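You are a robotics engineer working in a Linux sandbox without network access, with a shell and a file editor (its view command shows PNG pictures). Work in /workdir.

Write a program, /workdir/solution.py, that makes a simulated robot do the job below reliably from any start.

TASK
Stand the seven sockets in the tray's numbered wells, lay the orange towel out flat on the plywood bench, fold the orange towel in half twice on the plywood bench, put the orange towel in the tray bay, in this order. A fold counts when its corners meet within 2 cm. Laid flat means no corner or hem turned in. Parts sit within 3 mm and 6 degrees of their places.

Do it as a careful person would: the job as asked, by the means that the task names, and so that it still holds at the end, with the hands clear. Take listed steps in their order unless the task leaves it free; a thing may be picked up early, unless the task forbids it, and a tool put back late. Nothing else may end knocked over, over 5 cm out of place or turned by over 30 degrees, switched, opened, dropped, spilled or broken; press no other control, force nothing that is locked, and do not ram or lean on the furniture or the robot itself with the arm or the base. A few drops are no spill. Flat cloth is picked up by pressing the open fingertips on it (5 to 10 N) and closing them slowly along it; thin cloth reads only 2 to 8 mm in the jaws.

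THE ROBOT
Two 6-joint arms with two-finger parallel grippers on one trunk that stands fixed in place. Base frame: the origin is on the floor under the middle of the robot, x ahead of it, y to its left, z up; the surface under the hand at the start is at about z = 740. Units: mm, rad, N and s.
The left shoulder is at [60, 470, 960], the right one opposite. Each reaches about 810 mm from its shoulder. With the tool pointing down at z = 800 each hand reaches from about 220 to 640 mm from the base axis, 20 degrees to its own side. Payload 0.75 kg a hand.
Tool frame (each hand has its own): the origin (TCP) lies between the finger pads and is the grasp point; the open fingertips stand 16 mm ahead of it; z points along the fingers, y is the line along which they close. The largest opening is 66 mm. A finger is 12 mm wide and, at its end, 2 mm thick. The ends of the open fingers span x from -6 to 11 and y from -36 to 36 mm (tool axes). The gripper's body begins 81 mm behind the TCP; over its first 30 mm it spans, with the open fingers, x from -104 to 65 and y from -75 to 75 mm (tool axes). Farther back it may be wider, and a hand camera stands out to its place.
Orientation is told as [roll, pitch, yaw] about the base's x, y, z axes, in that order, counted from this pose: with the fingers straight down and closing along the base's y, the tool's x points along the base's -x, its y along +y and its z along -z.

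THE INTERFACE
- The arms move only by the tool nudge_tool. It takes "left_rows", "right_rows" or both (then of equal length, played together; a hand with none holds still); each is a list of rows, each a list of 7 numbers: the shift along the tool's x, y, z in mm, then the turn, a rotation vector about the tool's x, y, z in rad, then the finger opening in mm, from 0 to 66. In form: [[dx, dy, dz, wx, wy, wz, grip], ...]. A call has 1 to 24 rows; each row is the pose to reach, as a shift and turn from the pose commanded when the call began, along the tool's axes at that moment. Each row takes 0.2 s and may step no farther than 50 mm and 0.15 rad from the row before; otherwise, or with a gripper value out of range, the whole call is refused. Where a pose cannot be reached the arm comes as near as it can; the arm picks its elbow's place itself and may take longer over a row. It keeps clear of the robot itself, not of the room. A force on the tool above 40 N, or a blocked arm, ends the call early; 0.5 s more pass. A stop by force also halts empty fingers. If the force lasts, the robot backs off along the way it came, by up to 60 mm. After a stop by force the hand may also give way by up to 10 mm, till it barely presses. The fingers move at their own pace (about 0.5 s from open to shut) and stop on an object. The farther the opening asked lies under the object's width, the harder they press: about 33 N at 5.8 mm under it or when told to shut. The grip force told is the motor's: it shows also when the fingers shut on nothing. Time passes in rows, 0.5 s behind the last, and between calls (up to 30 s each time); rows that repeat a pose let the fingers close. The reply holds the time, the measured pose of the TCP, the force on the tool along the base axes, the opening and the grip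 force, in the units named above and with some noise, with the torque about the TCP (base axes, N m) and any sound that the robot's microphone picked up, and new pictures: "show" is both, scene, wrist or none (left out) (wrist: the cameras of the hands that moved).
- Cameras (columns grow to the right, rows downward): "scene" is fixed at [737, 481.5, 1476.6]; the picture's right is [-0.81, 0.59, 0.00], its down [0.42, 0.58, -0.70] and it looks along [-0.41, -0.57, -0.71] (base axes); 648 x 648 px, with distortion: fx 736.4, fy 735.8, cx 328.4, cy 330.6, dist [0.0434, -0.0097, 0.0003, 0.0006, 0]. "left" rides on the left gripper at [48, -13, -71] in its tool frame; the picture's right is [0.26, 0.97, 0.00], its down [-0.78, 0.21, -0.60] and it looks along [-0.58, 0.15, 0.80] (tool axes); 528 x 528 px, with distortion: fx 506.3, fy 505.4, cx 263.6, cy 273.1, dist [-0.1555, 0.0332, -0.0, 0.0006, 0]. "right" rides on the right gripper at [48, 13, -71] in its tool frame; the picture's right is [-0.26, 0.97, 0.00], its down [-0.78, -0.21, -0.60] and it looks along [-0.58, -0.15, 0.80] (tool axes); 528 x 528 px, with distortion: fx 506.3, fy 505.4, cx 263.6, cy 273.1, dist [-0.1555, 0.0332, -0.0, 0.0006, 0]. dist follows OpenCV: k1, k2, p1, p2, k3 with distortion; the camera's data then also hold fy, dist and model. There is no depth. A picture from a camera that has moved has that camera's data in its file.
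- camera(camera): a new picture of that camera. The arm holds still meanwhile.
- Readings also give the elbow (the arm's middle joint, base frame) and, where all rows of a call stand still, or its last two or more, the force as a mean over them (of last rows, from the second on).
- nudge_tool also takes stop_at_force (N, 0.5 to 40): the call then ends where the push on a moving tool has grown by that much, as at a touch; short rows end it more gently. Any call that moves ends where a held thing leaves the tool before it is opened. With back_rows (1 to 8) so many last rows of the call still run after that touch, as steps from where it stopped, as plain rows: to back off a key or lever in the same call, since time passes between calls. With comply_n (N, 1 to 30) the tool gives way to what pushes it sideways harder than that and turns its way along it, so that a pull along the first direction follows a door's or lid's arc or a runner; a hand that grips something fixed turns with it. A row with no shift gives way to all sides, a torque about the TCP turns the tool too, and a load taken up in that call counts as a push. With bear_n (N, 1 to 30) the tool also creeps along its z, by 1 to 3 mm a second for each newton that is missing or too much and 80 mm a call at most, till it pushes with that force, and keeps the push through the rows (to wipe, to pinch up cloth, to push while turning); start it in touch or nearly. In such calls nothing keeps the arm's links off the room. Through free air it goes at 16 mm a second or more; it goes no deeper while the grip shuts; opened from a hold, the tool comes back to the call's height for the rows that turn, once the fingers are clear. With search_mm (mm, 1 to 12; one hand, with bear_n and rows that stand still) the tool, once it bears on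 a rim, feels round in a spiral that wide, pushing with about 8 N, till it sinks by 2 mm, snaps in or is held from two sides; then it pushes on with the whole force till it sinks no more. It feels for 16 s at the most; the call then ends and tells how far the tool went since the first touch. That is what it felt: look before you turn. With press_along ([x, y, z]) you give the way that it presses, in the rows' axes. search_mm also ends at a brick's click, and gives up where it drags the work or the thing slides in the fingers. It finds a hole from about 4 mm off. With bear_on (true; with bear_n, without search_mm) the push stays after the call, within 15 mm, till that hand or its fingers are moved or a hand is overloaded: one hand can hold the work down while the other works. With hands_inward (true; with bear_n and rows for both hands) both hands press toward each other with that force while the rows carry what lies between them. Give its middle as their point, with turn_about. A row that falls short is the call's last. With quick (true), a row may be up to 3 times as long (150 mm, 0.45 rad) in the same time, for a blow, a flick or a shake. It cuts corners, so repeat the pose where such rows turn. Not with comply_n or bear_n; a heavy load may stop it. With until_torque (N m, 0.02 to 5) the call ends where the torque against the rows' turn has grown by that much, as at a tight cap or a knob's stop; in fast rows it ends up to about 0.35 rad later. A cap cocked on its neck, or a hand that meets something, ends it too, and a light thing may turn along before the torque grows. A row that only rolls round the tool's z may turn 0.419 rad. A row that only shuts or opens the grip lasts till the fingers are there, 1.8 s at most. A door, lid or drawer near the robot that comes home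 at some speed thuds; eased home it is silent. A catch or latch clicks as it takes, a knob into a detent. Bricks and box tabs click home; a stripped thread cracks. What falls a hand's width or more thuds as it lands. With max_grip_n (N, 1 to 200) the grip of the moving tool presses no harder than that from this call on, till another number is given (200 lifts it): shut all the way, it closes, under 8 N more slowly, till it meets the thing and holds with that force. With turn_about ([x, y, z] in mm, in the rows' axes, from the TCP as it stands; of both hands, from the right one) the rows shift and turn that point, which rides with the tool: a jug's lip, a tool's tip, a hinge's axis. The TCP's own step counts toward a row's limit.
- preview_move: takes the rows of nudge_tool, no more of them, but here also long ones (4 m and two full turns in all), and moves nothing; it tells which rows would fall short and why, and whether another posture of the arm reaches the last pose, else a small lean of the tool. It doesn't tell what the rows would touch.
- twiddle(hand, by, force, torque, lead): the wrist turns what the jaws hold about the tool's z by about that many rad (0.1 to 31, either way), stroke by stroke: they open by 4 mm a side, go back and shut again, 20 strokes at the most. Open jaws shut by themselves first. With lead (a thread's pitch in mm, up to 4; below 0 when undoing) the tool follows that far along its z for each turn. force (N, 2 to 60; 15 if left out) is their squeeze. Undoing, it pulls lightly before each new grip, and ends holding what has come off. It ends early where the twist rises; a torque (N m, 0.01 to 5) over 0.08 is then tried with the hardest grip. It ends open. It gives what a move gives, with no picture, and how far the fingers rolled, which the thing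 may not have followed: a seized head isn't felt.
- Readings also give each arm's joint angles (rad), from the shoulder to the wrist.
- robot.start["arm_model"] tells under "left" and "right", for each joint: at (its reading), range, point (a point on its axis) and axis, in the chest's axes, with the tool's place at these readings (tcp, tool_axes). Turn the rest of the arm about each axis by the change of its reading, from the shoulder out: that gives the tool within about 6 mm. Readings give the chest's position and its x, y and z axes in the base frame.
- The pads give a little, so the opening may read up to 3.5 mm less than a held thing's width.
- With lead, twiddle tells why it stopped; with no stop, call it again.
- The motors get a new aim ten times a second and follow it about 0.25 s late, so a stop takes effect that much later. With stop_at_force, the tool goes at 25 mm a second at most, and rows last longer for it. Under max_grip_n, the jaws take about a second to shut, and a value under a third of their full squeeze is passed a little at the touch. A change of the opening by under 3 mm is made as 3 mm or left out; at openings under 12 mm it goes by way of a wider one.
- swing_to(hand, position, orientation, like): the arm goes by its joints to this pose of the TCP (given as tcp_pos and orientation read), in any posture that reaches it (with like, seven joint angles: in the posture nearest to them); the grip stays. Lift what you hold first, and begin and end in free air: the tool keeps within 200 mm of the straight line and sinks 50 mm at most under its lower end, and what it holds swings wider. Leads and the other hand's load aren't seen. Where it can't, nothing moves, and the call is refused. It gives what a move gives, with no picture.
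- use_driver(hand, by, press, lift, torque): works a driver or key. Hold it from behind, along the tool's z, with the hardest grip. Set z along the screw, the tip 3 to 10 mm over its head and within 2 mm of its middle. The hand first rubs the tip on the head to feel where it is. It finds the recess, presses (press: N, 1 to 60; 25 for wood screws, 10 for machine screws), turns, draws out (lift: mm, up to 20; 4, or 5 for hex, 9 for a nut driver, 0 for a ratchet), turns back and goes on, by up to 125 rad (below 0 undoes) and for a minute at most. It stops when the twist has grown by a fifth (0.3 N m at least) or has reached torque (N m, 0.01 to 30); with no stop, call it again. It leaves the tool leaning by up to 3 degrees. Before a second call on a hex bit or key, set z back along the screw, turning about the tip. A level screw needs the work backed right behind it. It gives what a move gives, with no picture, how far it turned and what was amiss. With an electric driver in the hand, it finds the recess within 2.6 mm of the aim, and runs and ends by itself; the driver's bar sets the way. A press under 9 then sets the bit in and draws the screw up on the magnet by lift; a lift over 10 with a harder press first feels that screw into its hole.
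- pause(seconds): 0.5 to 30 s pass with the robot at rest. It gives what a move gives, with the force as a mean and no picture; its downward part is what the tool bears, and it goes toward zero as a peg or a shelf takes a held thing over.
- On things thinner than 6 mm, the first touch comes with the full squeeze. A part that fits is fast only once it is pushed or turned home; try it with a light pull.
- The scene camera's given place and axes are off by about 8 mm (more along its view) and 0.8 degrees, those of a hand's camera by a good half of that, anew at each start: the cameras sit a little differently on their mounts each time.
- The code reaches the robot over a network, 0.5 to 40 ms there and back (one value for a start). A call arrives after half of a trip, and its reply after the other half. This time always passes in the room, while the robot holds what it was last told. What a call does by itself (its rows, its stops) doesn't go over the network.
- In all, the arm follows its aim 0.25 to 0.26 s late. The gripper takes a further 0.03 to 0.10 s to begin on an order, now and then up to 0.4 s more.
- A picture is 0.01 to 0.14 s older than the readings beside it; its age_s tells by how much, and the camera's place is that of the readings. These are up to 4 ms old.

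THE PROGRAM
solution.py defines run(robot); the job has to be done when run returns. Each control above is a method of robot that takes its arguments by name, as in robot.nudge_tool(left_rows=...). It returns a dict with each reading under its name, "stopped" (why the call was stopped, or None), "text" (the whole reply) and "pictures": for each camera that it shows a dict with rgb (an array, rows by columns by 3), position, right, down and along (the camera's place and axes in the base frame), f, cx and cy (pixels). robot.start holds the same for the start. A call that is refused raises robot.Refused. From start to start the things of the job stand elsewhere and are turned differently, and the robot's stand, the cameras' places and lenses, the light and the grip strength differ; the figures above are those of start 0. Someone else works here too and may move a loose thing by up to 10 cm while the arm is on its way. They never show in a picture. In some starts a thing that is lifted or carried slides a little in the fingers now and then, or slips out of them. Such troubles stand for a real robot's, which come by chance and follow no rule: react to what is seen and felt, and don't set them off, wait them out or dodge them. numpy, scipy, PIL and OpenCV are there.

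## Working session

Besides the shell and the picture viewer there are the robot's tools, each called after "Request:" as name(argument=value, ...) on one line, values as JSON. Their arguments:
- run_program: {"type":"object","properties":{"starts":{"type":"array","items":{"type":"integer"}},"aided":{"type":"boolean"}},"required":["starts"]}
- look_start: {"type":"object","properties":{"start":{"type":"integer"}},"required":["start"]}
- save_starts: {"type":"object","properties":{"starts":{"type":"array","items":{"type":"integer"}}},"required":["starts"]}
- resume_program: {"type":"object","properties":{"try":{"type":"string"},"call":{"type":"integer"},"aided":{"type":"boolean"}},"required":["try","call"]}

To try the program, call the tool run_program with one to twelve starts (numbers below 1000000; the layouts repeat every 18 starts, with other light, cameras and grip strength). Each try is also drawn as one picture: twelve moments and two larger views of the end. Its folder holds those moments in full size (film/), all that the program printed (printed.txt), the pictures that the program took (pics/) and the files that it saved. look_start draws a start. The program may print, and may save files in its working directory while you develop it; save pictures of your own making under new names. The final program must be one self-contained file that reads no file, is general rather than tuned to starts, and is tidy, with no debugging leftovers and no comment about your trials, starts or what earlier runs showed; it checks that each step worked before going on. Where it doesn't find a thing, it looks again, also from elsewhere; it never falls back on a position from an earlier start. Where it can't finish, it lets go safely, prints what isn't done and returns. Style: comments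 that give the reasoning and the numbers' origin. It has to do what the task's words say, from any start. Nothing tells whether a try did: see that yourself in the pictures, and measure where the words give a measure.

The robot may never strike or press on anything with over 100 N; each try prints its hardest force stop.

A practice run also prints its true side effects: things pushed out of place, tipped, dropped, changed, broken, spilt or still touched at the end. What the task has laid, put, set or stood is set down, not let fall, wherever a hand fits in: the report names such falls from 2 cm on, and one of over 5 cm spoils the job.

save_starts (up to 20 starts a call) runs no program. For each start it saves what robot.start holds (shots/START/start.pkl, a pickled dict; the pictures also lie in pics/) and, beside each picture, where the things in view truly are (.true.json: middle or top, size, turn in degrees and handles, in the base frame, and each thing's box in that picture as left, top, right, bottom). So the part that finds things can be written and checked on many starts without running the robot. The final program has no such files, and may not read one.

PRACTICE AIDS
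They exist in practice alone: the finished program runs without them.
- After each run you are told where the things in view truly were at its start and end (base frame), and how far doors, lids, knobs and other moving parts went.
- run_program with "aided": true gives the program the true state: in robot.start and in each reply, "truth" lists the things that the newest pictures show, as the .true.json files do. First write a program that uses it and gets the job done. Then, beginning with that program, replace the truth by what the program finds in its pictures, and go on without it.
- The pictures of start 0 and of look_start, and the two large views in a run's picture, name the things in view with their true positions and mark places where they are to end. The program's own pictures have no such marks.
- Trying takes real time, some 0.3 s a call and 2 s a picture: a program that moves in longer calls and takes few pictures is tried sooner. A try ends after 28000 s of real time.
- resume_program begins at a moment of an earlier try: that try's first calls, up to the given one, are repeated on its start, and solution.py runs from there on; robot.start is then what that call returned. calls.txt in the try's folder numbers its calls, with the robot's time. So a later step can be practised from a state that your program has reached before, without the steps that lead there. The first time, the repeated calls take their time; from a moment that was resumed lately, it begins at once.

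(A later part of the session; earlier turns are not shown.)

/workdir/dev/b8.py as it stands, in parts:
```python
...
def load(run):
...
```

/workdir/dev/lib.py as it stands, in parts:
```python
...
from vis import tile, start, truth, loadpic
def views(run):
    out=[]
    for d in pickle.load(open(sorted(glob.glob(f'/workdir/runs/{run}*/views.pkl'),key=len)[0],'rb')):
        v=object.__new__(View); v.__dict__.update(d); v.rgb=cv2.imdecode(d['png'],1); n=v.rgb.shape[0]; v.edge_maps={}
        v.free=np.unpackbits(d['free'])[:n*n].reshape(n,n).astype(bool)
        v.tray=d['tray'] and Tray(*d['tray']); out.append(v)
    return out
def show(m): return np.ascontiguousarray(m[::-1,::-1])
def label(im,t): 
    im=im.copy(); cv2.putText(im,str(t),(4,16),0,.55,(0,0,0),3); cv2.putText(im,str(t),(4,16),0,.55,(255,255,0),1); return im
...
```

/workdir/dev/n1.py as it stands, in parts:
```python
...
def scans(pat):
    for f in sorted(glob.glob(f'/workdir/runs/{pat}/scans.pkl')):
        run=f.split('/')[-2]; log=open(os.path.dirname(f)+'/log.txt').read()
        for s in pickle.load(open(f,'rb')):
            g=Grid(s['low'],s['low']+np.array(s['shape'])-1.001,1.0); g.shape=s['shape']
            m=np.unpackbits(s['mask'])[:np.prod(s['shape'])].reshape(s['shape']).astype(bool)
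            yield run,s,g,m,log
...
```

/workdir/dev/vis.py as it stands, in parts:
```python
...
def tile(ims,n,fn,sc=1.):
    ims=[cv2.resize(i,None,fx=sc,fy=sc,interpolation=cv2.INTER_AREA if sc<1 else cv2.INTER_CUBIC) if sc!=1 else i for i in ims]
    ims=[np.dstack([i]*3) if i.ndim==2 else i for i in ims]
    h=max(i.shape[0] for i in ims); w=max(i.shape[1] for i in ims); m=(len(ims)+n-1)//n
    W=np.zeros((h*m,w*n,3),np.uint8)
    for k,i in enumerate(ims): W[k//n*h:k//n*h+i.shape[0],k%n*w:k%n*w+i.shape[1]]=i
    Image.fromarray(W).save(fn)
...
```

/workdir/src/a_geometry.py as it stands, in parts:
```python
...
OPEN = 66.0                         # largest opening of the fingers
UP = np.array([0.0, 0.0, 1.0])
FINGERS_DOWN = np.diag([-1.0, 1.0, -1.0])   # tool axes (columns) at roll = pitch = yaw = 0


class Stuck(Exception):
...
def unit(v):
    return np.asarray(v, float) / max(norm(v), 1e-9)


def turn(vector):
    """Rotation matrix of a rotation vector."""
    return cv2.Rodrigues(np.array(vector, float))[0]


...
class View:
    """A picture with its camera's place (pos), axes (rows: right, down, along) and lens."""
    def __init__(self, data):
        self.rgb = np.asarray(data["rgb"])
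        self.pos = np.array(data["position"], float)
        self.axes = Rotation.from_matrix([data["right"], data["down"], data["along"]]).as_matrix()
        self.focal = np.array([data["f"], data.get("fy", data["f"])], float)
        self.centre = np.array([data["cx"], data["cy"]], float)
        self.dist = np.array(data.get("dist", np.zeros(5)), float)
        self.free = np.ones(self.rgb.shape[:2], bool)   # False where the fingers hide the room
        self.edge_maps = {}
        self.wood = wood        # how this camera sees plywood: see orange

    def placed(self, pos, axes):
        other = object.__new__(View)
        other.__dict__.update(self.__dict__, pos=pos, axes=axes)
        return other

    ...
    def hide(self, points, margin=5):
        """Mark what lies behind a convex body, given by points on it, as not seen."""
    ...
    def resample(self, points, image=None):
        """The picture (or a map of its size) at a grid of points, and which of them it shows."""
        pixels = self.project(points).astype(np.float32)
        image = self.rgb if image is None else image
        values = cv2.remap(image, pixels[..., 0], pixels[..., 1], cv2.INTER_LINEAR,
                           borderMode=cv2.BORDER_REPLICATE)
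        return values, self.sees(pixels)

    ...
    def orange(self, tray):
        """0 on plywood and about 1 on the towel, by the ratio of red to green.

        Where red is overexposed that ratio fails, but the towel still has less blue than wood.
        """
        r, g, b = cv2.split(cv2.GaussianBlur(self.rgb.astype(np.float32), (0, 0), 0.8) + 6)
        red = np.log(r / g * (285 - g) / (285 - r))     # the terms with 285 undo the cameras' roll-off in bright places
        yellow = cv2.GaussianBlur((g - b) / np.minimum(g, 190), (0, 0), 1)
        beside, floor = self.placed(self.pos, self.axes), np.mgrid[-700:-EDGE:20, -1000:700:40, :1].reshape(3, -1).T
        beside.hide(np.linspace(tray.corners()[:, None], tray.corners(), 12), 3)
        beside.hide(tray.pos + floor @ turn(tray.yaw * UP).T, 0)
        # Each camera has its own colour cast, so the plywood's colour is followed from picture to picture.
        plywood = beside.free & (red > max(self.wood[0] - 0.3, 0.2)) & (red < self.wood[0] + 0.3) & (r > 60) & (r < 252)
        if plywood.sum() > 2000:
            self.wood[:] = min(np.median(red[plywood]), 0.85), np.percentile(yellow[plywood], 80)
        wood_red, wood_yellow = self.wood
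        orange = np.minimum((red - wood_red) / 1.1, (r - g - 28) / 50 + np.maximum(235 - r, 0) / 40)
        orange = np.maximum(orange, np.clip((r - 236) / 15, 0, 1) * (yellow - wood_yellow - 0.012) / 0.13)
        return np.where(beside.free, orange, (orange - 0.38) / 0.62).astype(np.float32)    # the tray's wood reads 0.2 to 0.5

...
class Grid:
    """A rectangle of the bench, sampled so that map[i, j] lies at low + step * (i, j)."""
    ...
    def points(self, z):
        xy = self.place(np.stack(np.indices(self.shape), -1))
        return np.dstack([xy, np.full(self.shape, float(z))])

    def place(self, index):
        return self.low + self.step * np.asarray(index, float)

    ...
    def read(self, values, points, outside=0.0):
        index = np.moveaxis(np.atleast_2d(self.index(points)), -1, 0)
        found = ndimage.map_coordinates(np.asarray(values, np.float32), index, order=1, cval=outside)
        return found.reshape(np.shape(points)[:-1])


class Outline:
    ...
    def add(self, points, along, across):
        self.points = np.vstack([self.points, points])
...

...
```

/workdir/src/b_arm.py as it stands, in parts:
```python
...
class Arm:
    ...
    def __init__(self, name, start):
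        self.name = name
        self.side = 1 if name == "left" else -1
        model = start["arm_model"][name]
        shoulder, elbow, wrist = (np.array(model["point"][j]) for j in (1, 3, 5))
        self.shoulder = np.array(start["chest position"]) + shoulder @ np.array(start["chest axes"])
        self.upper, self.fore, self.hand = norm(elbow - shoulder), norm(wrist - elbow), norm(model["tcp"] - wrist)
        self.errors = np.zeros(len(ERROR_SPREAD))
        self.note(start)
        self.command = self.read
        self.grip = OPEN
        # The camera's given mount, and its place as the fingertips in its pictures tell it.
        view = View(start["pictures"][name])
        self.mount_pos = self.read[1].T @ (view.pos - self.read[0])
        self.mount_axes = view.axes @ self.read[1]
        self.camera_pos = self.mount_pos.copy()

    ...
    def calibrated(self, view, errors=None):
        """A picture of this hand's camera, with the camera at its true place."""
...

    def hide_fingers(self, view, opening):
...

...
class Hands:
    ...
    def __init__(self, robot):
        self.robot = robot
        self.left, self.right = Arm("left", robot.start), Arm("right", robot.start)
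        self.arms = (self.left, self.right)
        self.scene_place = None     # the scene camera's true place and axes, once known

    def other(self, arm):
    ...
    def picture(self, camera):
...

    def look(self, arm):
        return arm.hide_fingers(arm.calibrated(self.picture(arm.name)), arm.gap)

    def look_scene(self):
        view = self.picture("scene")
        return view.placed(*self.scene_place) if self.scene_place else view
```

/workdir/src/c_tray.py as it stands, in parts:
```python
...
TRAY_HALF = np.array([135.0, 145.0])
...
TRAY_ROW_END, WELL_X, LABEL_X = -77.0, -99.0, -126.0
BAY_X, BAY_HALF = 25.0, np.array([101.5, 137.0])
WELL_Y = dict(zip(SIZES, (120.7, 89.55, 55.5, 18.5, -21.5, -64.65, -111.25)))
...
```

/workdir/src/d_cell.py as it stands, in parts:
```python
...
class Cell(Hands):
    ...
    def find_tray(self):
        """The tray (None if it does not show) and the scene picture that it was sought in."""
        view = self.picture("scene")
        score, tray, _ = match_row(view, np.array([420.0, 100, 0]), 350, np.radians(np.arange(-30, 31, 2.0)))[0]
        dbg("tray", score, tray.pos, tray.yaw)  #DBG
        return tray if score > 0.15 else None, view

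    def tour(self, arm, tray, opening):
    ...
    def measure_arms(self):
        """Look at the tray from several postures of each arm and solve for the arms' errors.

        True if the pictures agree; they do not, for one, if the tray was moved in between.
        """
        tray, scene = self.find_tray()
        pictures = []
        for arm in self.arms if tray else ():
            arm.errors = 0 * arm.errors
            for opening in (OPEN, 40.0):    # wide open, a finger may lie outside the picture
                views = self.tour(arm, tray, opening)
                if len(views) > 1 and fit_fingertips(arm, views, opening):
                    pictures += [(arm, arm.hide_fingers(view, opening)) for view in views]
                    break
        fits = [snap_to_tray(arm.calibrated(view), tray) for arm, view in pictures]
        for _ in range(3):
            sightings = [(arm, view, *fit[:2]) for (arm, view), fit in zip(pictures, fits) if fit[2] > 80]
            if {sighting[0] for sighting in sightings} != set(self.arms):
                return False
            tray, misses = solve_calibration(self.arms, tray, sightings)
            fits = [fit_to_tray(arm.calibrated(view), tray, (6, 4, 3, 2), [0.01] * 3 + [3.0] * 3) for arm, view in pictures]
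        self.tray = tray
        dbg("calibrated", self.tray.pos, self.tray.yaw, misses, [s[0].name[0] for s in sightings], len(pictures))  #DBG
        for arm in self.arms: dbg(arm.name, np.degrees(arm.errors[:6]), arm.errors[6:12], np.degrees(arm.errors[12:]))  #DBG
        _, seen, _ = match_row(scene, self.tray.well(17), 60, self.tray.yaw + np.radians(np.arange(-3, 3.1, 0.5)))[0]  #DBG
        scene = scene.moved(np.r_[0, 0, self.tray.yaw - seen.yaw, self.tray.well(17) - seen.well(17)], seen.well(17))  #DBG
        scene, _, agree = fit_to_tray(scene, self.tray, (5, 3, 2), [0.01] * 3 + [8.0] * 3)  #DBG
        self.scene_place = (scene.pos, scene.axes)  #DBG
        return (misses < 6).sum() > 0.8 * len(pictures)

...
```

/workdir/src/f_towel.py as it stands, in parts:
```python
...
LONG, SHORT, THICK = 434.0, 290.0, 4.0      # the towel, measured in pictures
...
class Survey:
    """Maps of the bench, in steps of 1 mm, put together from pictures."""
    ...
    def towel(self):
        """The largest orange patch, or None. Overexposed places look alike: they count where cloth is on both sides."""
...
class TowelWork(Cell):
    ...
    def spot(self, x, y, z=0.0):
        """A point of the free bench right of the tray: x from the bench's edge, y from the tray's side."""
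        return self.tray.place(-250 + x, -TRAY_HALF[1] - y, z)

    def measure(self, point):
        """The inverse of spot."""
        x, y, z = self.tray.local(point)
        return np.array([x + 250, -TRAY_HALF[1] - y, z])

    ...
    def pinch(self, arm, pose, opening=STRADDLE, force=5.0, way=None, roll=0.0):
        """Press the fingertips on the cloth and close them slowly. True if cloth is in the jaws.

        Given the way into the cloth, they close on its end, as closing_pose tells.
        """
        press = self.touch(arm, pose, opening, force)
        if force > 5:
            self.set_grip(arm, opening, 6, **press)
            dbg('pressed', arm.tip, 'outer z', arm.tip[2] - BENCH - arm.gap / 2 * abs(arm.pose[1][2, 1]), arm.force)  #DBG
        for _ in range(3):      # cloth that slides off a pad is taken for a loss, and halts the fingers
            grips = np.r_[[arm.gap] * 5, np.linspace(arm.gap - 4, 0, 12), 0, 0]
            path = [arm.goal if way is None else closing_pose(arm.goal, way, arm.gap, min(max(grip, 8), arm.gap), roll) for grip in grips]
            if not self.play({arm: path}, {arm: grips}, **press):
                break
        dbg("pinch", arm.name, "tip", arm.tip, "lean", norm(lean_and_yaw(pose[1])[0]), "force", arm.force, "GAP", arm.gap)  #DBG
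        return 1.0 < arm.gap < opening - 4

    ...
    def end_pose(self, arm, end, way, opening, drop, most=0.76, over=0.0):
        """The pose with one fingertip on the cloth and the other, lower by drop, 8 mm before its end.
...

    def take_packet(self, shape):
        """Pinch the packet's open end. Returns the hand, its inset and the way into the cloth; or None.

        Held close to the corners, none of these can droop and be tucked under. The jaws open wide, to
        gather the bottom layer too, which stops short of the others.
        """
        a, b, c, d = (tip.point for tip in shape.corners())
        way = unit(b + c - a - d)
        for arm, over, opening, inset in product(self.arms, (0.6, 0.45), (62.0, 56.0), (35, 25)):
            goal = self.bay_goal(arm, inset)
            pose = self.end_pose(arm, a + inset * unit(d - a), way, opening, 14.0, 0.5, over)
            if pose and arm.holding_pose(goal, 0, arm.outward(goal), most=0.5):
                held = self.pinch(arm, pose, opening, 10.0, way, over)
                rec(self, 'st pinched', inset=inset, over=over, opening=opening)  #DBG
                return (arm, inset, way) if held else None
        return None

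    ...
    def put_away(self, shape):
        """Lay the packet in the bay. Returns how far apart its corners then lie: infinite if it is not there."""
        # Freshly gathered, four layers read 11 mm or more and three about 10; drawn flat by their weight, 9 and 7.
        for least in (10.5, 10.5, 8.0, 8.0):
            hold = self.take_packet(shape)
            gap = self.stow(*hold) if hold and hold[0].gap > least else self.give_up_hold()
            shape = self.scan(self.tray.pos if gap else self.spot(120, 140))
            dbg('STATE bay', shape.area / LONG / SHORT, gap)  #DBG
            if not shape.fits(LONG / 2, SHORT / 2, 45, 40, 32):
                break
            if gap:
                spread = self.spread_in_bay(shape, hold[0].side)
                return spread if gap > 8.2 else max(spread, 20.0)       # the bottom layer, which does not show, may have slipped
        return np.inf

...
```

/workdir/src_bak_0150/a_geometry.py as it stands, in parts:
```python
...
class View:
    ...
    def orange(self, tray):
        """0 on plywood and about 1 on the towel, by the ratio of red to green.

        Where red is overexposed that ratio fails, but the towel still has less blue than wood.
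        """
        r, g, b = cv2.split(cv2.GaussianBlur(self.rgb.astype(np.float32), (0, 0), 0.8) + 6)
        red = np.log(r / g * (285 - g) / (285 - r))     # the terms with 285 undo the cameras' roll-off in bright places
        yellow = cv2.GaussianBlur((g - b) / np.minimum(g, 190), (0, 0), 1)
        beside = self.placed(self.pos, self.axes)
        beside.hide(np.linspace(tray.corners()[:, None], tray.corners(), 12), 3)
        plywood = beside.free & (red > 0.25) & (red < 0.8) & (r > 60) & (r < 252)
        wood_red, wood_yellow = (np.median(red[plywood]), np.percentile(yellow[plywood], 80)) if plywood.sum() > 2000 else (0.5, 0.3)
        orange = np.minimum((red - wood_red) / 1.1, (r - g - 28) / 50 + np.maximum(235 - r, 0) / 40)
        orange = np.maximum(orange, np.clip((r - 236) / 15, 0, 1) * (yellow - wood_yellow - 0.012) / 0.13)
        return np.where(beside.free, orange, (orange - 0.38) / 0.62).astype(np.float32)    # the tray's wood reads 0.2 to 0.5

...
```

```bash
cd /workdir; for r in 063_start175 063_start173 063_start164 063_start163 063_start162 049_start146 049_start151 049_start137 049_start141 049_start148 049_start169; do echo "== $r"; grep "f2 start\|f2 pinched\|f2 over\|f2 laid\|f2 missed" runs/$r/log.txt | sed 's/TOWEL //; s/open [0-9.]* top [0-9.]* //; s/, /,/g' | cut -c1-170 | head -12; done
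```

```text
== 063_start175
[348 556s] f2 start [[55,466,3],[53,458,10],[50,25,12],[51,32,3]] tips [[80,-468,273],[73,438,160]] [66.0,65.5]
[355 570s] f2 pinched [[67,466,22],[64,462,26],[49,31,12],[50,37,3]] tips [[79,-469,273],[102,447,3]] [66.0,8.9]
[360 578s] f2 over [[54,48,56],[47,32,42],[50,26,9],[50,32,3]] tips [[79,-469,273],[91,48,30]] [66.0,4.3]
[363 582s] f2 laid [[44,33,20],[45,19,17],[50,26,8],[50,32,3]] tips [[79,-469,273],[88,29,85]] [66.0,46.3]
[595 1084s] f2 start [[39,36,4],[39,30,20],[49,463,17],[51,470,8]] tips [[79,-472,266],[67,443,160]] [66.0,65.5]
[602 1103s] f2 pinched [[39,44,4],[39,38,20],[61,470,23],[66,473,19]] tips [[79,-472,266],[99,453,4]] [66.0,6.2]
[607 1111s] f2 over [[38,40,4],[38,34,19],[38,42,46],[44,47,48]] tips [[79,-472,267],[82,49,29]] [66.0,4.3]
[610 1115s] f2 laid [[39,40,3],[35,34,10],[34,29,16],[38,36,22]] tips [[79,-472,267],[80,28,88]] [66.0,46.3]
== 063_start173
[417 711s] f2 start [[53,462,10],[46,455,19],[49,23,18],[49,31,3]] tips [[35,-420,269],[72,430,157]] [66.0,66.0]
[425 732s] f2 pinched [[65,455,20],[65,456,34],[48,30,17],[48,38,3]] tips [[34,-420,269],[95,443,1]] [66.0,6.8]
[430 740s] f2 over [[54,44,42],[49,29,47],[48,26,16],[47,33,3]] tips [[34,-420,269],[89,45,30]] [66.0,4.4]
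[433 744s] f2 laid [[53,30,20],[43,18,14],[47,26,8],[47,34,3]] tips [[34,-420,270],[85,26,84]] [66.0,46.4]
== 063_start164
[513 962s] f2 start [[48,468,7],[47,460,18],[37,25,17],[34,37,4]] tips [[35,-373,269],[77,437,153]] [66.1,66.1]
[521 978s] f2 pinched [[58,465,22],[55,458,27],[36,30,16],[34,41,4]] tips [[34,-374,270],[92,444,6]] [66.1,7.6]
[526 986s] f2 over [[37,49,38],[32,54,27],[37,27,16],[34,37,4]] tips [[34,-374,270],[75,48,31]] [66.1,4.2]
[529 989s] f2 laid [[34,42,28],[31,48,14],[36,26,9],[34,37,3]] tips [[34,-374,270],[70,35,82]] [66.1,45.6]
[765 1487s] f2 start [[43,459,22],[44,466,4],[40,37,7],[40,29,12]] tips [[36,-371,271],[72,434,148]] [65.7,65.7]
[773 1503s] f2 pinched [[46,459,25],[53,471,13],[41,38,8],[41,32,13]] tips [[36,-371,272],[87,446,6]] [65.7,7.2]
[778 1511s] f2 over [[42,37,21],[59,76,47],[41,34,5],[42,27,10]] tips [[36,-371,272],[81,50,31]] [65.7,4.2]
[781 1514s] f2 laid [[41,34,15],[44,46,32],[41,34,3],[42,27,8]] tips [[36,-371,272],[77,36,82]] [65.7,45.6]
== 063_start163
[374 603s] f2 start [[44,466,8],[39,458,11],[26,27,13],[32,33,3]] tips [[75,-320,266],[72,445,158]] [66.0,65.8]
[381 619s] f2 pinched [[57,445,25],[62,442,39],[25,31,13],[31,38,4]] tips [[75,-320,268],[95,445,6]] [66.0,7.2]
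[386 627s] f2 over [[34,66,27],[27,53,35],[25,29,9],[31,36,3]] tips [[76,-320,269],[71,56,30]] [66.0,4.3]
[389 630s] f2 laid [[31,43,22],[27,33,20],[25,30,8],[31,36,3]] tips [[75,-320,269],[69,47,79]] [66.0,46.5]
[739 1382s] f2 start [[24,442,6],[22,446,12],[9,13,13],[10,13,3]] tips [[75,-319,276],[54,430,160]] [65.8,65.8]
[746 1399s] f2 pinched [[31,423,12],[49,419,38],[9,15,12],[10,16,3]] tips [[74,-319,276],[76,427,5]] [65.8,6.6]
[751 1406s] f2 over [[15,57,32],[14,21,30],[9,13,9],[11,14,3]] tips [[74,-319,276],[51,41,31]] [65.8,4.3]
[754 1410s] f2 laid [[11,31,21],[9,7,18],[9,13,9],[10,14,3]] tips [[74,-319,276],[48,25,81]] [65.8,46.4]
== 063_start162
[371 598s] f2 start [[56,451,3],[57,442,10],[65,15,16],[63,18,3]] tips [[76,-423,267],[87,421,144]] [65.8,65.7]
[379 615s] f2 pinched [[65,435,11],[79,439,35],[64,21,16],[62,23,3]] tips [[76,-423,267],[107,430,4]] [65.8,4.8]
[384 622s] f2 over [[74,51,49],[71,27,52],[64,16,16],[63,18,3]] tips [[75,-423,268],[105,39,29]] [65.8,4.2]
[387 626s] f2 laid [[65,25,29],[63,8,19],[63,16,9],[63,18,3]] tips [[75,-423,268],[103,21,82]] [65.8,45.6]
[649 1195s] f2 start [[52,449,18],[53,458,3],[58,26,11],[61,21,16]] tips [[82,-423,270],[79,428,142]] [66.0,65.8]
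[657 1212s] f2 pinched [[59,448,24],[66,456,18],[58,28,11],[61,25,16]] tips [[81,-424,270],[100,438,4]] [66.0,6.3]
[662 1219s] f2 over [[53,29,37],[62,41,52],[57,27,10],[61,24,15]] tips [[81,-424,270],[99,43,30]] [66.0,4.3]
[665 1223s] f2 laid [[53,21,13],[52,29,22],[58,26,4],[62,23,8]] tips [[81,-424,270],[96,24,83]] [66.0,46.2]
== 049_start146
[373 664s] f2 start [[53,459,8],[51,451,13],[49,20,19],[42,30,3]] tips [[34,-368,268],[77,444,144]] [65.9,65.9]
[381 680s] f2 pinched [[67,447,22],[71,447,34],[48,26,18],[43,33,3]] tips [[34,-368,268],[101,436,4]] [65.9,6.5]
[386 687s] f2 over [[46,49,30],[42,38,35],[48,23,14],[43,30,3]] tips [[34,-368,268],[85,45,27]] [65.9,4.6]
[389 690s] f2 laid [[45,35,20],[42,23,17],[47,23,9],[43,31,3]] tips [[34,-368,268],[80,32,77]] [65.9,45.6]
[739 1528s] f2 start [[51,458,8],[46,447,18],[36,14,11],[32,28,3]] tips [[31,-369,269],[73,444,144]] [65.9,65.5]
[747 1544s] f2 pinched [[63,456,24],[56,448,30],[36,22,12],[32,32,3]] tips [[31,-369,269],[97,438,4]] [65.9,7.6]
[752 1551s] f2 over [[41,34,31],[31,23,22],[35,15,10],[30,25,3]] tips [[31,-369,269],[75,35,29]] [65.9,4.4]
[755 1554s] f2 laid [[32,24,20],[26,18,14],[35,14,9],[30,25,3]] tips [[31,-369,269],[71,23,79]] [65.9,46.4]
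== 049_start151
[536 973s] f2 start [[50,28,3],[59,21,14],[46,452,22],[54,460,7]] tips [[79,-523,272],[62,428,159]] [65.9,65.9]
[544 998s] f2 pinched [[50,33,3],[59,27,13],[53,454,28],[65,454,21]] tips [[78,-523,272],[94,442,2]] [65.9,7.6]
[549 1005s] f2 over [[50,29,3],[59,23,12],[42,26,38],[60,31,51]] tips [[78,-524,272],[92,39,29]] [65.9,6.2]
[552 1009s] f2 laid [[50,29,3],[59,23,8],[42,19,10],[49,26,18]] tips [[78,-524,272],[91,21,87]] [65.9,46.4]
== 049_start137
[469 842s] f2 start [[48,34,3],[55,21,17],[50,455,11],[69,467,3]] tips [[34,-419,266],[78,437,143]] [65.4,66.1]
[477 868s] f2 pinched [[46,41,3],[53,30,17],[56,460,14],[84,464,3]] tips [[33,-419,267],[102,448,1]] [65.4,8.0]
[482 876s] f2 over [[46,38,3],[52,26,11],[42,30,25],[71,51,39]] tips [[33,-419,267],[92,43,29]] [65.4,6.1]
[485 879s] f2 laid [[46,38,3],[52,27,10],[43,26,18],[61,31,30]] tips [[33,-419,267],[89,23,88]] [65.4,46.0]
[768 1481s] f2 start [[32,28,13],[27,36,3],[48,463,3],[41,456,14]] tips [[37,-418,270],[68,439,143]] [66.1,66.1]
[776 1496s] f2 pinched [[30,36,11],[26,39,3],[65,466,6],[58,462,24]] tips [[37,-418,271],[95,445,2]] [66.1,4.6]
[781 1504s] f2 over [[31,28,8],[27,32,3],[41,41,35],[32,32,40]] tips [[37,-418,271],[76,42,30]] [66.1,4.2]
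[784 1508s] f2 laid [[31,28,8],[27,32,3],[36,31,27],[31,12,13]] tips [[37,-418,271],[75,21,94]] [66.1,46.0]
== 049_start141
[404 661s] f2 start [[76,474,8],[72,468,13],[34,40,15],[31,42,3]] tips [[76,-475,268],[93,443,149]] [65.7,65.7]
[411 685s] f2 pinched [[86,471,23],[84,469,29],[34,44,14],[31,46,3]] tips [[75,-475,268],[115,454,1]] [65.7,7.5]
[416 693s] f2 over [[40,55,51],[31,40,49],[33,37,13],[30,38,3]] tips [[75,-475,269],[72,52,30]] [65.7,4.2]
[419 696s] f2 laid [[32,36,20],[27,21,15],[33,33,9],[31,34,3]] tips [[75,-475,269],[69,32,86]] [65.7,45.9]
[682 1284s] f2 start [[37,35,4],[42,28,19],[74,460,14],[78,471,7]] tips [[77,-475,267],[96,441,150]] [66.0,66.0]
[689 1299s] f2 pinched [[36,44,4],[41,37,18],[83,466,17],[96,472,15]] tips [[76,-475,268],[117,450,1]] [66.0,5.1]
[694 1306s] f2 over [[36,35,3],[40,28,13],[40,34,37],[49,43,43]] tips [[76,-475,268],[83,44,29]] [66.0,4.5]
[697 1310s] f2 laid [[36,35,3],[40,28,8],[40,22,18],[41,34,22]] tips [[76,-475,268],[79,25,85]] [66.0,46.2]
== 049_start148
[407 687s] f2 start [[7,391,8],[14,419,9],[86,-3,32],[81,-12,3]] tips [[85,-321,271],[40,397,155]] [65.9,65.9]
[414 704s] f2 pinched [[20,396,22],[27,416,17],[82,-4,22],[80,-12,3]] tips [[84,-322,271],[56,405,3]] [65.9,3.8]
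[419 712s] f2 over [[-26,183,-12],[80,13,24],[81,-5,18],[80,-12,3]] tips [[84,-322,271],[112,15,29]] [65.9,2.5]
[422 715s] f2 laid [[-26,183,-12],[79,4,25],[81,-5,18],[80,-12,3]] tips [[84,-322,271],[113,4,80]] [65.9,46.2]
[761 1452s] f2 start [[-19,37,10],[-24,51,-40],[34,461,3],[34,455,16]] tips [[84,-324,271],[57,435,156]] [65.9,65.5]
[768 1466s] f2 pinched [[-19,36,10],[-25,51,-40],[45,454,23],[40,449,29]] tips [[84,-324,270],[75,433,3]] [65.9,6.1]
[773 1473s] f2 over [[-19,34,5],[-25,48,-40],[-17,60,48],[-20,46,43]] tips [[84,-324,271],[22,51,28]] [65.9,4.2]
[776 1476s] f2 laid [[-18,33,3],[-26,48,-39],[-25,48,19],[-23,31,12]] tips [[84,-324,271],[16,34,79]] [65.9,46.0]
== 049_start169
[531 900s] f2 start [[60,471,5],[57,467,12],[26,41,4],[34,37,3]] tips [[80,-528,267],[62,439,147]] [65.5,66.0]
[538 924s] f2 pinched [[74,468,20],[75,471,28],[26,46,3],[34,42,3]] tips [[79,-528,267],[100,450,2]] [65.5,8.2]
[543 931s] f2 over [[35,53,49],[30,44,52],[25,39,3],[35,35,3]] tips [[79,-528,267],[67,51,30]] [65.5,4.5]
[546 935s] f2 laid [[25,44,23],[25,25,18],[22,39,3],[35,35,3]] tips [[79,-528,267],[64,32,88]] [65.5,45.8]
```

```bash
cd /workdir/dev; cat zc.py | head -30; python3 zc.py 4 120 063_start164:536 063_start164:788 063_start162:394 063_start162:672 063_start163:397 063_start175:370 063_start175:617 063_start173:440; grep -B3 "packet seen" ../runs/063_start1{64,62,63,75,73}/log.txt | grep stack | cut -c1-200
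```

```text
from lib import *
# zc.py ncols width RUN:call[:corner idx]... zoom round the true corners
n=int(sys.argv[1]); W=float(sys.argv[2]); w=1584//n; ims=[]; cache={}
for a in sys.argv[3:]:
    r,k,*rest=a.split(':')
    if r not in cache: cache[r]={v.call:v for v in views(r)}
    v=cache[r][int(k)]; t=v.truth['orange towel']; C=np.array([mine(v,p) for p in t['own_corners']])
    m=C[[int(i) for i in (rest[0] if rest else '0123')]].mean(0)
    c=v.project(m); px=int(W*v.focal[0]/norm(m-v.pos))
    im=cv2.getRectSubPix(v.rgb,(px,px),tuple(map(float,c))); o=c-(px-1)/2
    im=cv2.resize(im,(w,w),interpolation=cv2.INTER_CUBIC)
    for p,col in zip(C,((0,255,0),(0,255,255),(255,255,255),(0,0,255))): dots(im,v,p[None],col,40,w/px,o)
    ims.append(label(im,f'{r[:3]} {k} {v.cam} {v.tag} d={norm(m-v.pos):.0f}'))
while len(ims)%n: ims.append(ims[0]*0)
cv2.imwrite('/tmp/o.png',np.vstack([np.hstack(ims[i:i+n]) for i in range(0,len(ims),n)])[...,::-1])
../runs/063_start164/log.txt-[535 998s]    stack [(0.84, 0, -15), (0.68, -2, -3), (0.68, 2, -1)] 0.58
../runs/063_start164/log.txt-[787 1523s]    stack [(0.83, 2, -7), (0.82, 3, -18), (0.77, 3, -1)] 0.72
../runs/063_start162/log.txt-[393 634s]    stack [(0.85, 4, -17), (0.83, 0, -2)] 0.71
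../runs/063_start162/log.txt-[671 1230s]    stack [(0.84, 1, -9), (0.83, 1, -1)] 0.70
../runs/063_start163/log.txt-[396 643s]    stack [(0.83, 9, -15), (0.78, 2, -2), (0.74, 1, -16)] 0.73
../runs/063_start163/log.txt-[761 1422s]    stack [(0.78, 7, -23), (0.74, 1, -24), (0.74, 3, -1)] 0.73
../runs/063_start175/log.txt-[369 589s]    stack [(0.79, 2, -1), (0.79, -3, -15)] 0.68
../runs/063_start175/log.txt-[616 1122s]    stack [(0.77, 6, -8), (0.76, 4, -2), (0.76, 1, 0)] 0.73
../runs/063_start173/log.txt-[439 752s]    stack [(0.86, 2, 1), (0.84, 13, -10), (0.76, 3, -10), (0.71, 10, 0)] 0.73
```

View /tmp/o.png

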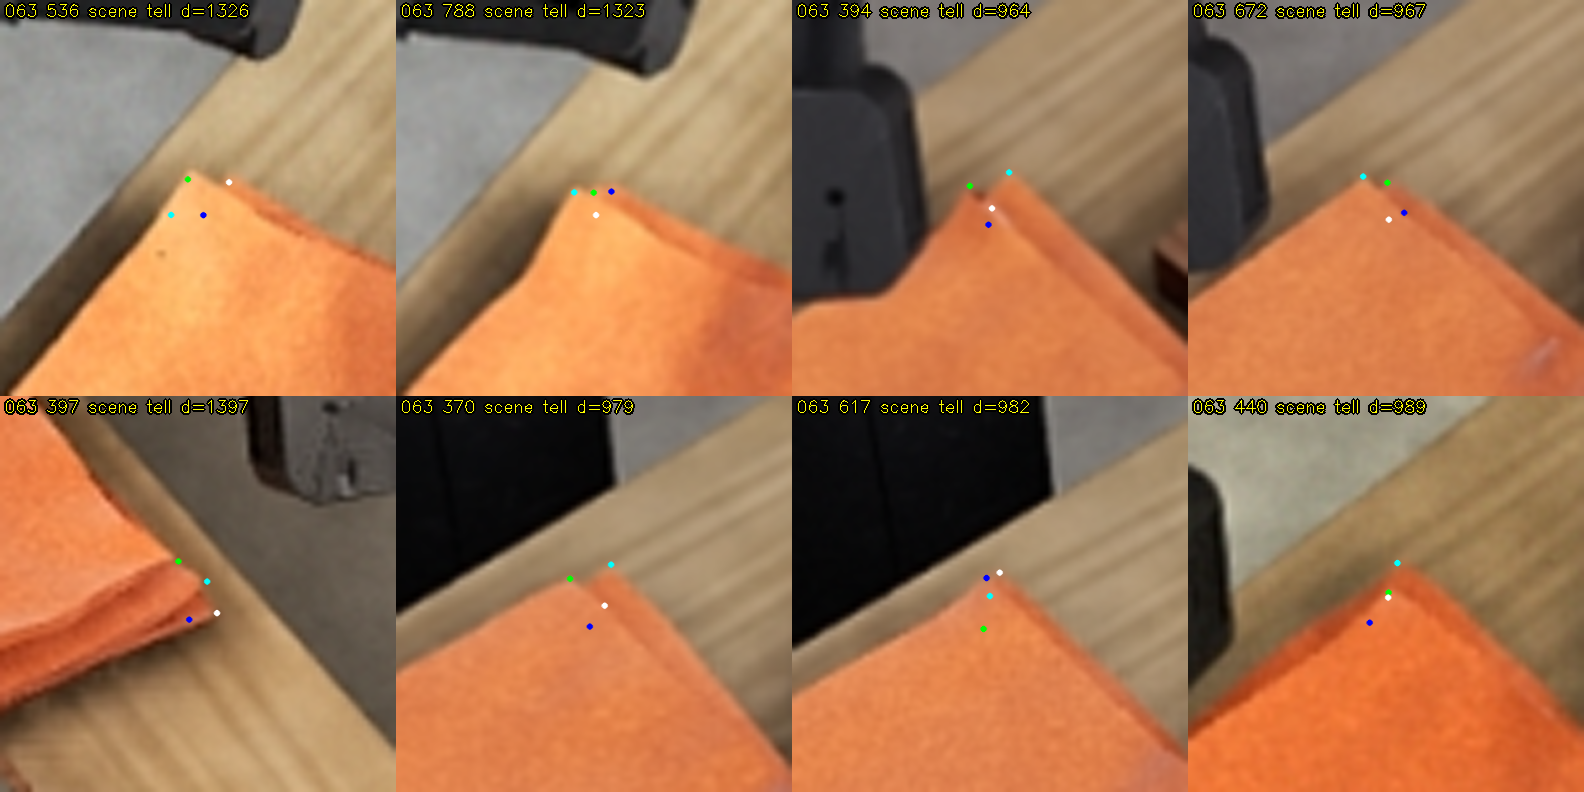

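```bash
cd /workdir; cp -r src src_bak_0330; python3 - <<'E'
def sub(path, *pairs):
    s=open(path).read()
    for a,b in pairs:
        assert s.count(a)==1,(path,a,s.count(a))
        s=s.replace(a,b)
    open(path,'w').write(s)
sub('src/a_geometry.py',
 ("        self.wood = wood        # how this camera sees plywood: see orange\n","        self.wood = list(PLYWOOD)\n"),
 ("FINGERS_DOWN = np.diag([-1.0, 1.0, -1.0])   # tool axes (columns) at roll = pitch = yaw = 0\n","FINGERS_DOWN = np.diag([-1.0, 1.0, -1.0])   # tool axes (columns) at roll = pitch = yaw = 0\nPLYWOOD = (0.55, 0.3)               # its red and yellow, as View.orange reckons them, without a colour cast\n"),
 ("        beside, floor = self.placed(self.pos, self.axes), np.mgrid[-700:-EDGE:20, -1000:700:40, :1].reshape(3, -1).T\n","        beside = self.placed(self.pos, self.axes)\n"),
 ("        beside.hide(tray.pos + floor @ turn(tray.yaw * UP).T, 0)\n","        beside.hide(tray.pos + np.mgrid[-700:-BENCH_EDGE:20, -1000:700:40, :1].reshape(3, -1).T @ tray.axes.T, 0)       # the floor\n"))
sub('src/c_tray.py',("BAY_X, BAY_HALF =","BENCH_EDGE = 250.0      # how far before the tray's middle the bench ends, less a margin of 12\nBAY_X, BAY_HALF ="))
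sub('src/b_arm.py',
 ("        self.grip = OPEN\n        # The camera's","        self.grip = OPEN\n        self.wood = list(PLYWOOD)       # as this hand's camera last saw it\n        # The camera's"),
 ("        return arm.hide_fingers(arm.calibrated(self.picture(arm.name)), arm.gap)\n","        view = arm.hide_fingers(arm.calibrated(self.picture(arm.name)), arm.gap)\n        view.wood = arm.wood\n        return view\n"),
 ("        self.scene_place = None     # the scene camera's true place and axes, once known\n","        self.scene_place = None  #DBG\n"),
 ('''
    def look_scene(self):
        view = self.picture("scene")
        return view.placed(*self.scene_place) if self.scene_place else view
''','''  #DBG
    def look_scene(self):  #DBG
        view = self.picture("scene")  #DBG
        return view.placed(*self.scene_place) if self.scene_place else view  #DBG
'''))
sub('src/d_cell.py',
 ('''        """The tray (None if it does not show) and the scene picture that it was sought in."""
        view = self.picture("scene")
''','''        """The tray as the scene camera shows it, or None."""
        view = self.picture("scene")
        self.dbg_scene = view  #DBG
'''),
 ("        return tray if score > 0.15 else None, view\n","        return tray if score > 0.15 else None\n"),
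 ("        tray, scene = self.find_tray()\n        pictures = []\n","        tray, pictures = self.find_tray(), []\n        scene = self.__dict__.pop('dbg_scene')  #DBG\n"))
sub('src/f_towel.py',
 ("self.tray.place(-250 + x,","self.tray.place(x - BENCH_EDGE,"),
 ("np.array([x + 250, -TRAY_HALF[1] - y, z])","np.array([x + BENCH_EDGE, -TRAY_HALF[1] - y, z])"),
 ("            grips = np.r_[[arm.gap] * 5, np.linspace(arm.gap - 4, 0, 12), 0, 0]\n",
  "            # A finger that ploughs along the bench may dig in, so a hand that rolls over takes more time.\n            grips = np.r_[[arm.gap] * (4 if roll else 5), np.linspace(arm.gap - 4, 0, 18 if roll else 12), 0, 0]\n"),
 ("    def take_packet(self, shape):\n","    def take_packet(self, shape, deeper):\n"),
 ("        gather the bottom layer too, which stops short of the others.\n","        gather the bottom layer too, which stops short of the others; deeper moves them further in.\n"),
 ("(0.6, 0.45), (62.0, 56.0), (35, 25)):","(0.6, 0.45), (OPEN, 62.0, 56.0), (35, 25)):"),
 ("self.end_pose(arm, a + inset * unit(d - a), way, opening, 14.0, 0.5, over)","self.end_pose(arm, a + inset * unit(d - a) + deeper * way, way, opening, 14.0, 0.5, over)"),
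 ("""        # Freshly gathered, four layers read 11 mm or more and three about 10; drawn flat by their weight, 9 and 7.
        for least in (10.5, 10.5, 8.0, 8.0):
            hold = self.take_packet(shape)
""","""        # Freshly gathered, four layers read 12 mm or more, and 10 once their weight has drawn them flat.
        # If the bottom one is barely in the jaws, they read 1 to 3 mm less.
        for least, deeper in ((11.5, 0), (11.5, 4), (10.5, 6), (8.0, 4)):
            hold = self.take_packet(shape, deeper)
"""),
 ("return spread if gap > 8.2 else max(spread, 20.0)       # the bottom layer, which does not show, may have slipped","return spread if gap > 9.3 else max(spread, 25.0)       # the bottom layer, which does not show, has fallen short"))
sub('dev/lib.py',("v.edge_maps={}\n        v.free","v.edge_maps={}; v.wood=WOODS.setdefault((run,d['cam']),list(PLYWOOD))\n        v.free"),("def views(run):","WOODS={}\ndef views(run):"))
E
grep -n "look_scene\|find_tray\|scene_place" src/*.py; sed -n 240,262p src/e_sockets.py
cd dev; cat > o3.py <<'E'
from lib import *
import importlib.util, re
old=open('/workdir/src_bak_0150/a_geometry.py').read(); ns=dict(globals()); exec(old,ns); old_orange=ns['View'].orange
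for run in sys.argv[1:]:
    vs=views(run); sc=pickle.load(open(f'/workdir/runs/{run}/scans.pkl','rb')); prev=0; out=[]
    for s in sc[:14]:
        mine_=[v for v in vs if v.tag=='scan' and prev<v.call<=s['call']]; prev=s['call']
        g=Grid(s['low'],s['low']+np.array(s['shape'])-1.001,1.0); g.shape=s['shape']; sv=Survey(g,np.zeros(g.shape,bool))
        for v in mine_: sv.add(v,v.tray)
        m=sv.towel(); o=np.unpackbits(s['mask'])[:np.prod(s['shape'])].reshape(s['shape']).astype(bool)
        out.append(f"{m.sum()/LONG/SHORT:.2f}(+{(m&~o).sum()//100},-{(o&~m).sum()//100})")
    print(run,' '.join(out),{k[1]:np.round(w,2).tolist() for k,w in WOODS.items() if k[0]==run and k[1]!='scene'})
E
(timeout 500 python3 o3.py 063_start187 063_start162 049_start137 047_start115 > /tmp/a.txt 2>&1 & timeout 500 python3 o3.py 046_start97 048_start116 048_start121 042_start51 043_start79 > /tmp/b.txt 2>&1; wait); cat /tmp/a.txt /tmp/b.txt
```

```text
src/b_arm.py:157:        self.scene_place = None  #DBG
src/b_arm.py:249:    def look_scene(self):  #DBG
src/b_arm.py:251:        return view.placed(*self.scene_place) if self.scene_place else view  #DBG
src/d_cell.py:83:    def find_tray(self):
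src/d_cell.py:111:        tray, pictures = self.find_tray(), []
src/d_cell.py:133:        self.scene_place = (scene.pos, scene.axes)  #DBG
            if y > 0 and self.seated >= known:
                return

    def survey(self, first=None):
        """Look down on the bench, place after place, until all loose sockets are found."""
        strip = [self.tray.place(-170, y, 30) for y in (130, -30, -190, -350)]
        wider = [self.tray.place(x, y, 30) for x, y in ((-190, 270), (-200, 50), (-200, -110), (-20, 70), (-20, -70), (-60, -260),
                                                        (-150, -480), (-30, 230), (80, -260), (60, -450))]
        self.loose, self.cloth, views = [], [], []
        for target in ([] if first is None else [at(first, BENCH + 30)]) + strip + wider:
            arm = self.look_down(target, 330)
            if arm:
                views.append((self.look(arm), target))
                view = views[-1][0]
                self.remember(spot_standing(view, self.tray, target, 190, self.unseated()))
                places = Grid(target - 190, target + 190, 6).points(BENCH + 10)
                orange, seen = view.resample(places, view.orange(self.tray))
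                self.cloth += list(places[seen & (orange > 0.5)])
            # Edges tell a fallen socket's size poorly, so those are sought once the others are known.
            for view, place in views if len(views) >= len(strip) or len(self.obstacles()) == len(SIZES) - 1 else ():
                for socket in self.obstacles():
                    view.hide(socket.body(), 3)
                self.remember(spot_lying(view, self.tray, place, 190, set(SIZES) - {s.size for s in self.obstacles()}))
063_start187 0.27(+0,-1) 0.42(+0,-133) 0.42(+0,-74) 0.42(+0,-3) 0.58(+0,-6) 0.78(+0,-147) 0.84(+0,-44) 0.97(+0,-6) 1.00(+0,-223) 0.99(+0,-110) 0.94(+0,-132) 0.98(+0,-276) 0.98(+0,-25) 1.00(+0,-12) {'left': [0.5199999809265137, 0.3199999928474426], 'right': [0.6899999976158142, 0.3400000035762787]}
063_start162 0.27(+0,-0) 0.51(+0,-0) 0.63(+0,-0) 0.98(+0,-0) 0.56(+0,-0) 0.52(+0,-0) 0.27(+0,-0) 0.27(+0,-0) 0.27(+0,-0) 0.23(+0,-0) 0.24(+0,-0) 0.65(+0,-0) 0.40(+0,-0) 0.59(+0,-0) {'left': [0.550000011920929, 0.27000001072883606], 'right': [0.36000001430511475, 0.25999999046325684]}
049_start137 0.27(+0,-0) 0.38(+0,-0) 0.99(+0,-0) 1.00(+0,-0) 0.99(+0,-0) 0.99(+0,-0) 0.48(+0,-0) 0.59(+0,-0) 0.98(+0,-0) 0.55(+0,-0) 0.52(+0,-0) 0.27(+0,-0) 0.25(+0,-0) 0.28(+1,-0) {'left': [0.27000001072883606, 0.25999999046325684], 'right': [0.6100000143051147, 0.3100000023841858]}
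047_start115 0.26(+50,-0) 0.52(+101,-2) 0.54(+15,-6) 0.32(+1,-134) 0.32(+13,-1) 0.26(+25,-1) 0.32(+3,-8) 0.40(+45,-28) 0.49(+4,-3) 0.80(+1,-0) 0.82(+1,-6) 1.01(+0,-44) 0.99(+3,-5) 0.58(+11,-0) {'left': [0.85, 0.34], 'right': [0.6700000166893005, 0.3400000035762787]}
046_start97 0.21(+139,-2) 0.17(+107,-7) 0.24(+297,-65) 0.26(+210,-0) 0.15(+112,-1) 0.15(+113,-0) 0.26(+244,-0) 0.29(+164,-20) 0.18(+175,-22) 0.23(+294,-179) 0.19(+135,-3) 0.16(+197,-225) 0.12(+147,-64) 0.18(+174,-6) {'left': [0.6499999761581421, 0.36000001430511475], 'right': [0.7699999809265137, 0.3400000035762787]}
048_start116 0.31(+114,-0) 0.32(+22,-0) 0.46(+6,-0) 0.72(+45,-0) 0.78(+3,-9) 1.02(+2,-0) 0.53(+64,-0) 0.52(+12,-1) 0.31(+51,-0) 0.45(+320,-0) 0.44(+2,-0) 0.62(+0,-7) 0.37(+77,-1) 0.60(+178,-0) {'left': [0.55, 0.3], 'right': [0.6600000262260437, 0.3199999928474426]}
048_start121 0.26(+7,-0) 0.46(+0,-0) 0.60(+5,-0) 0.92(+1,-0) 1.02(+0,-0) 0.56(+3,-0) 0.52(+0,-0) 0.27(+0,-0) 0.28(+0,-0) 0.28(+0,-0) 0.22(+4,-0) 0.31(+4,-0) 0.53(+0,-0) 0.42(+1,-0) {'left': [0.5199999809265137, 0.3199999928474426], 'right': [0.6499999761581421, 0.33000001311302185]}
042_start51 0.23(+8,-0) 0.51(+0,-0) 0.60(+1,-0) 0.89(+0,-0) 0.97(+0,-0) 0.99(+0,-0) 1.00(+0,-0) 0.49(+0,-0) 0.23(+1,-0) 0.46(+3,-0) 0.54(+1,-0) 0.55(+0,-0) 0.58(+0,-0) 0.41(+0,-0) {'left': [0.55, 0.3], 'right': [0.3100000023841858, 0.25]}
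043_start79 0.27(+0,-0) 0.48(+0,-0) 0.80(+0,-5) 0.85(+0,-1) 0.25(+1,-0) 0.49(+0,-0) 0.40(+0,-0) 0.42(+0,-0) 0.59(+0,-0) 0.84(+0,-0) 0.98(+0,-0) 1.03(+0,-3) 1.01(+0,-0) 0.52(+0,-0) {'left': [0.55, 0.3], 'right': [0.25999999046325684, 0.25999999046325684]}
```

```bash
cd /workdir/dev; cat > o3.py <<'E'
from lib import *
old=open('/workdir/src_bak_0150/a_geometry.py').read(); ns=dict(globals()); exec(old,ns); old_orange=ns['View'].orange; new_orange=View.orange
ims=[]
for run in sys.argv[2:]:
    vs=views(run); sc=pickle.load(open(f'/workdir/runs/{run}/scans.pkl','rb')); prev=0; out=[]
    for s in sc[:12]:
        mine_=[v for v in vs if v.tag=='scan' and prev<v.call<=s['call']]; prev=s['call']; ms=[]
        for f in (old_orange,new_orange):
            View.orange=f
            g=Grid(s['low'],s['low']+np.array(s['shape'])-1.001,1.0); g.shape=s['shape']; sv=Survey(g,np.zeros(g.shape,bool))
            for v in mine_: sv.add(v,v.tray)
            ms.append(sv.towel())
        o,m=ms
        out.append(f"{m.sum()/LONG/SHORT:.2f}(+{(m&~o).sum()//100},-{(o&~m).sum()//100})")
        if (m^o).sum()>1500:
            im=np.zeros(s['shape']+(3,),np.uint8)
            for v in mine_[::-1]:
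                a,seen=v.resample(g.points(744)); im[seen]=a[seen]
            for k,col in ((o,(0,0,255)),(m,(0,255,0))): cv2.drawContours(im,cv2.findContours(k.astype(np.uint8),0,1)[0],-1,col,2)
            ims.append(label(cv2.resize(show(im[40:540,130:790]),None,fx=.6,fy=.6,interpolation=cv2.INTER_AREA),f"{run} {s['call']}"))
    print(run,' '.join(out))
pickle.dump(ims,open(sys.argv[1],'wb'))
E
(timeout 500 python3 o3.py /tmp/a.pkl 047_start115 047_start93 > /tmp/a.txt 2>&1 & timeout 500 python3 o3.py /tmp/b.pkl 046_start97 048_start116 > /tmp/b.txt 2>&1; wait); cat /tmp/a.txt /tmp/b.txt; python3 -c "
from lib import *
ims=pickle.load(open('/tmp/a.pkl','rb'))+pickle.load(open('/tmp/b.pkl','rb')); print(len(ims)); tile(ims[:16],4,'/tmp/o.png')"
```

```text
047_start115 0.26(+0,-1) 0.52(+0,-2) 0.54(+0,-6) 0.32(+0,-71) 0.32(+0,-2) 0.26(+0,-2) 0.32(+0,-7) 0.40(+0,-29) 0.49(+0,-3) 0.80(+0,-1) 0.82(+1,-5) 1.01(+0,-44)
047_start93 0.27(+0,-0) 0.45(+0,-0) 0.60(+0,-0) 1.00(+0,-0) 1.00(+0,-1) 1.01(+0,-0) 0.60(+0,-0) 0.56(+0,-0) 0.50(+0,-0) 0.50(+0,-5) 0.26(+0,-18) 0.27(+0,-0)
046_start97 0.21(+0,-2) 0.17(+3,-3) 0.24(+1,-0) 0.26(+0,-0) 0.15(+2,-0) 0.15(+1,-0) 0.26(+2,-0) 0.29(+2,-17) 0.18(+5,-1) 0.23(+0,-14) 0.19(+0,-67) 0.16(+0,-0)
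048_start116 0.31(+0,-0) 0.32(+0,-0) 0.46(+0,-0) 0.72(+0,-1) 0.78(+0,-1) 1.02(+0,-0) 0.53(+0,-0) 0.52(+0,-0) 0.31(+0,-0) 0.45(+0,-0) 0.44(+0,-0) 0.62(+0,-5)
6
```

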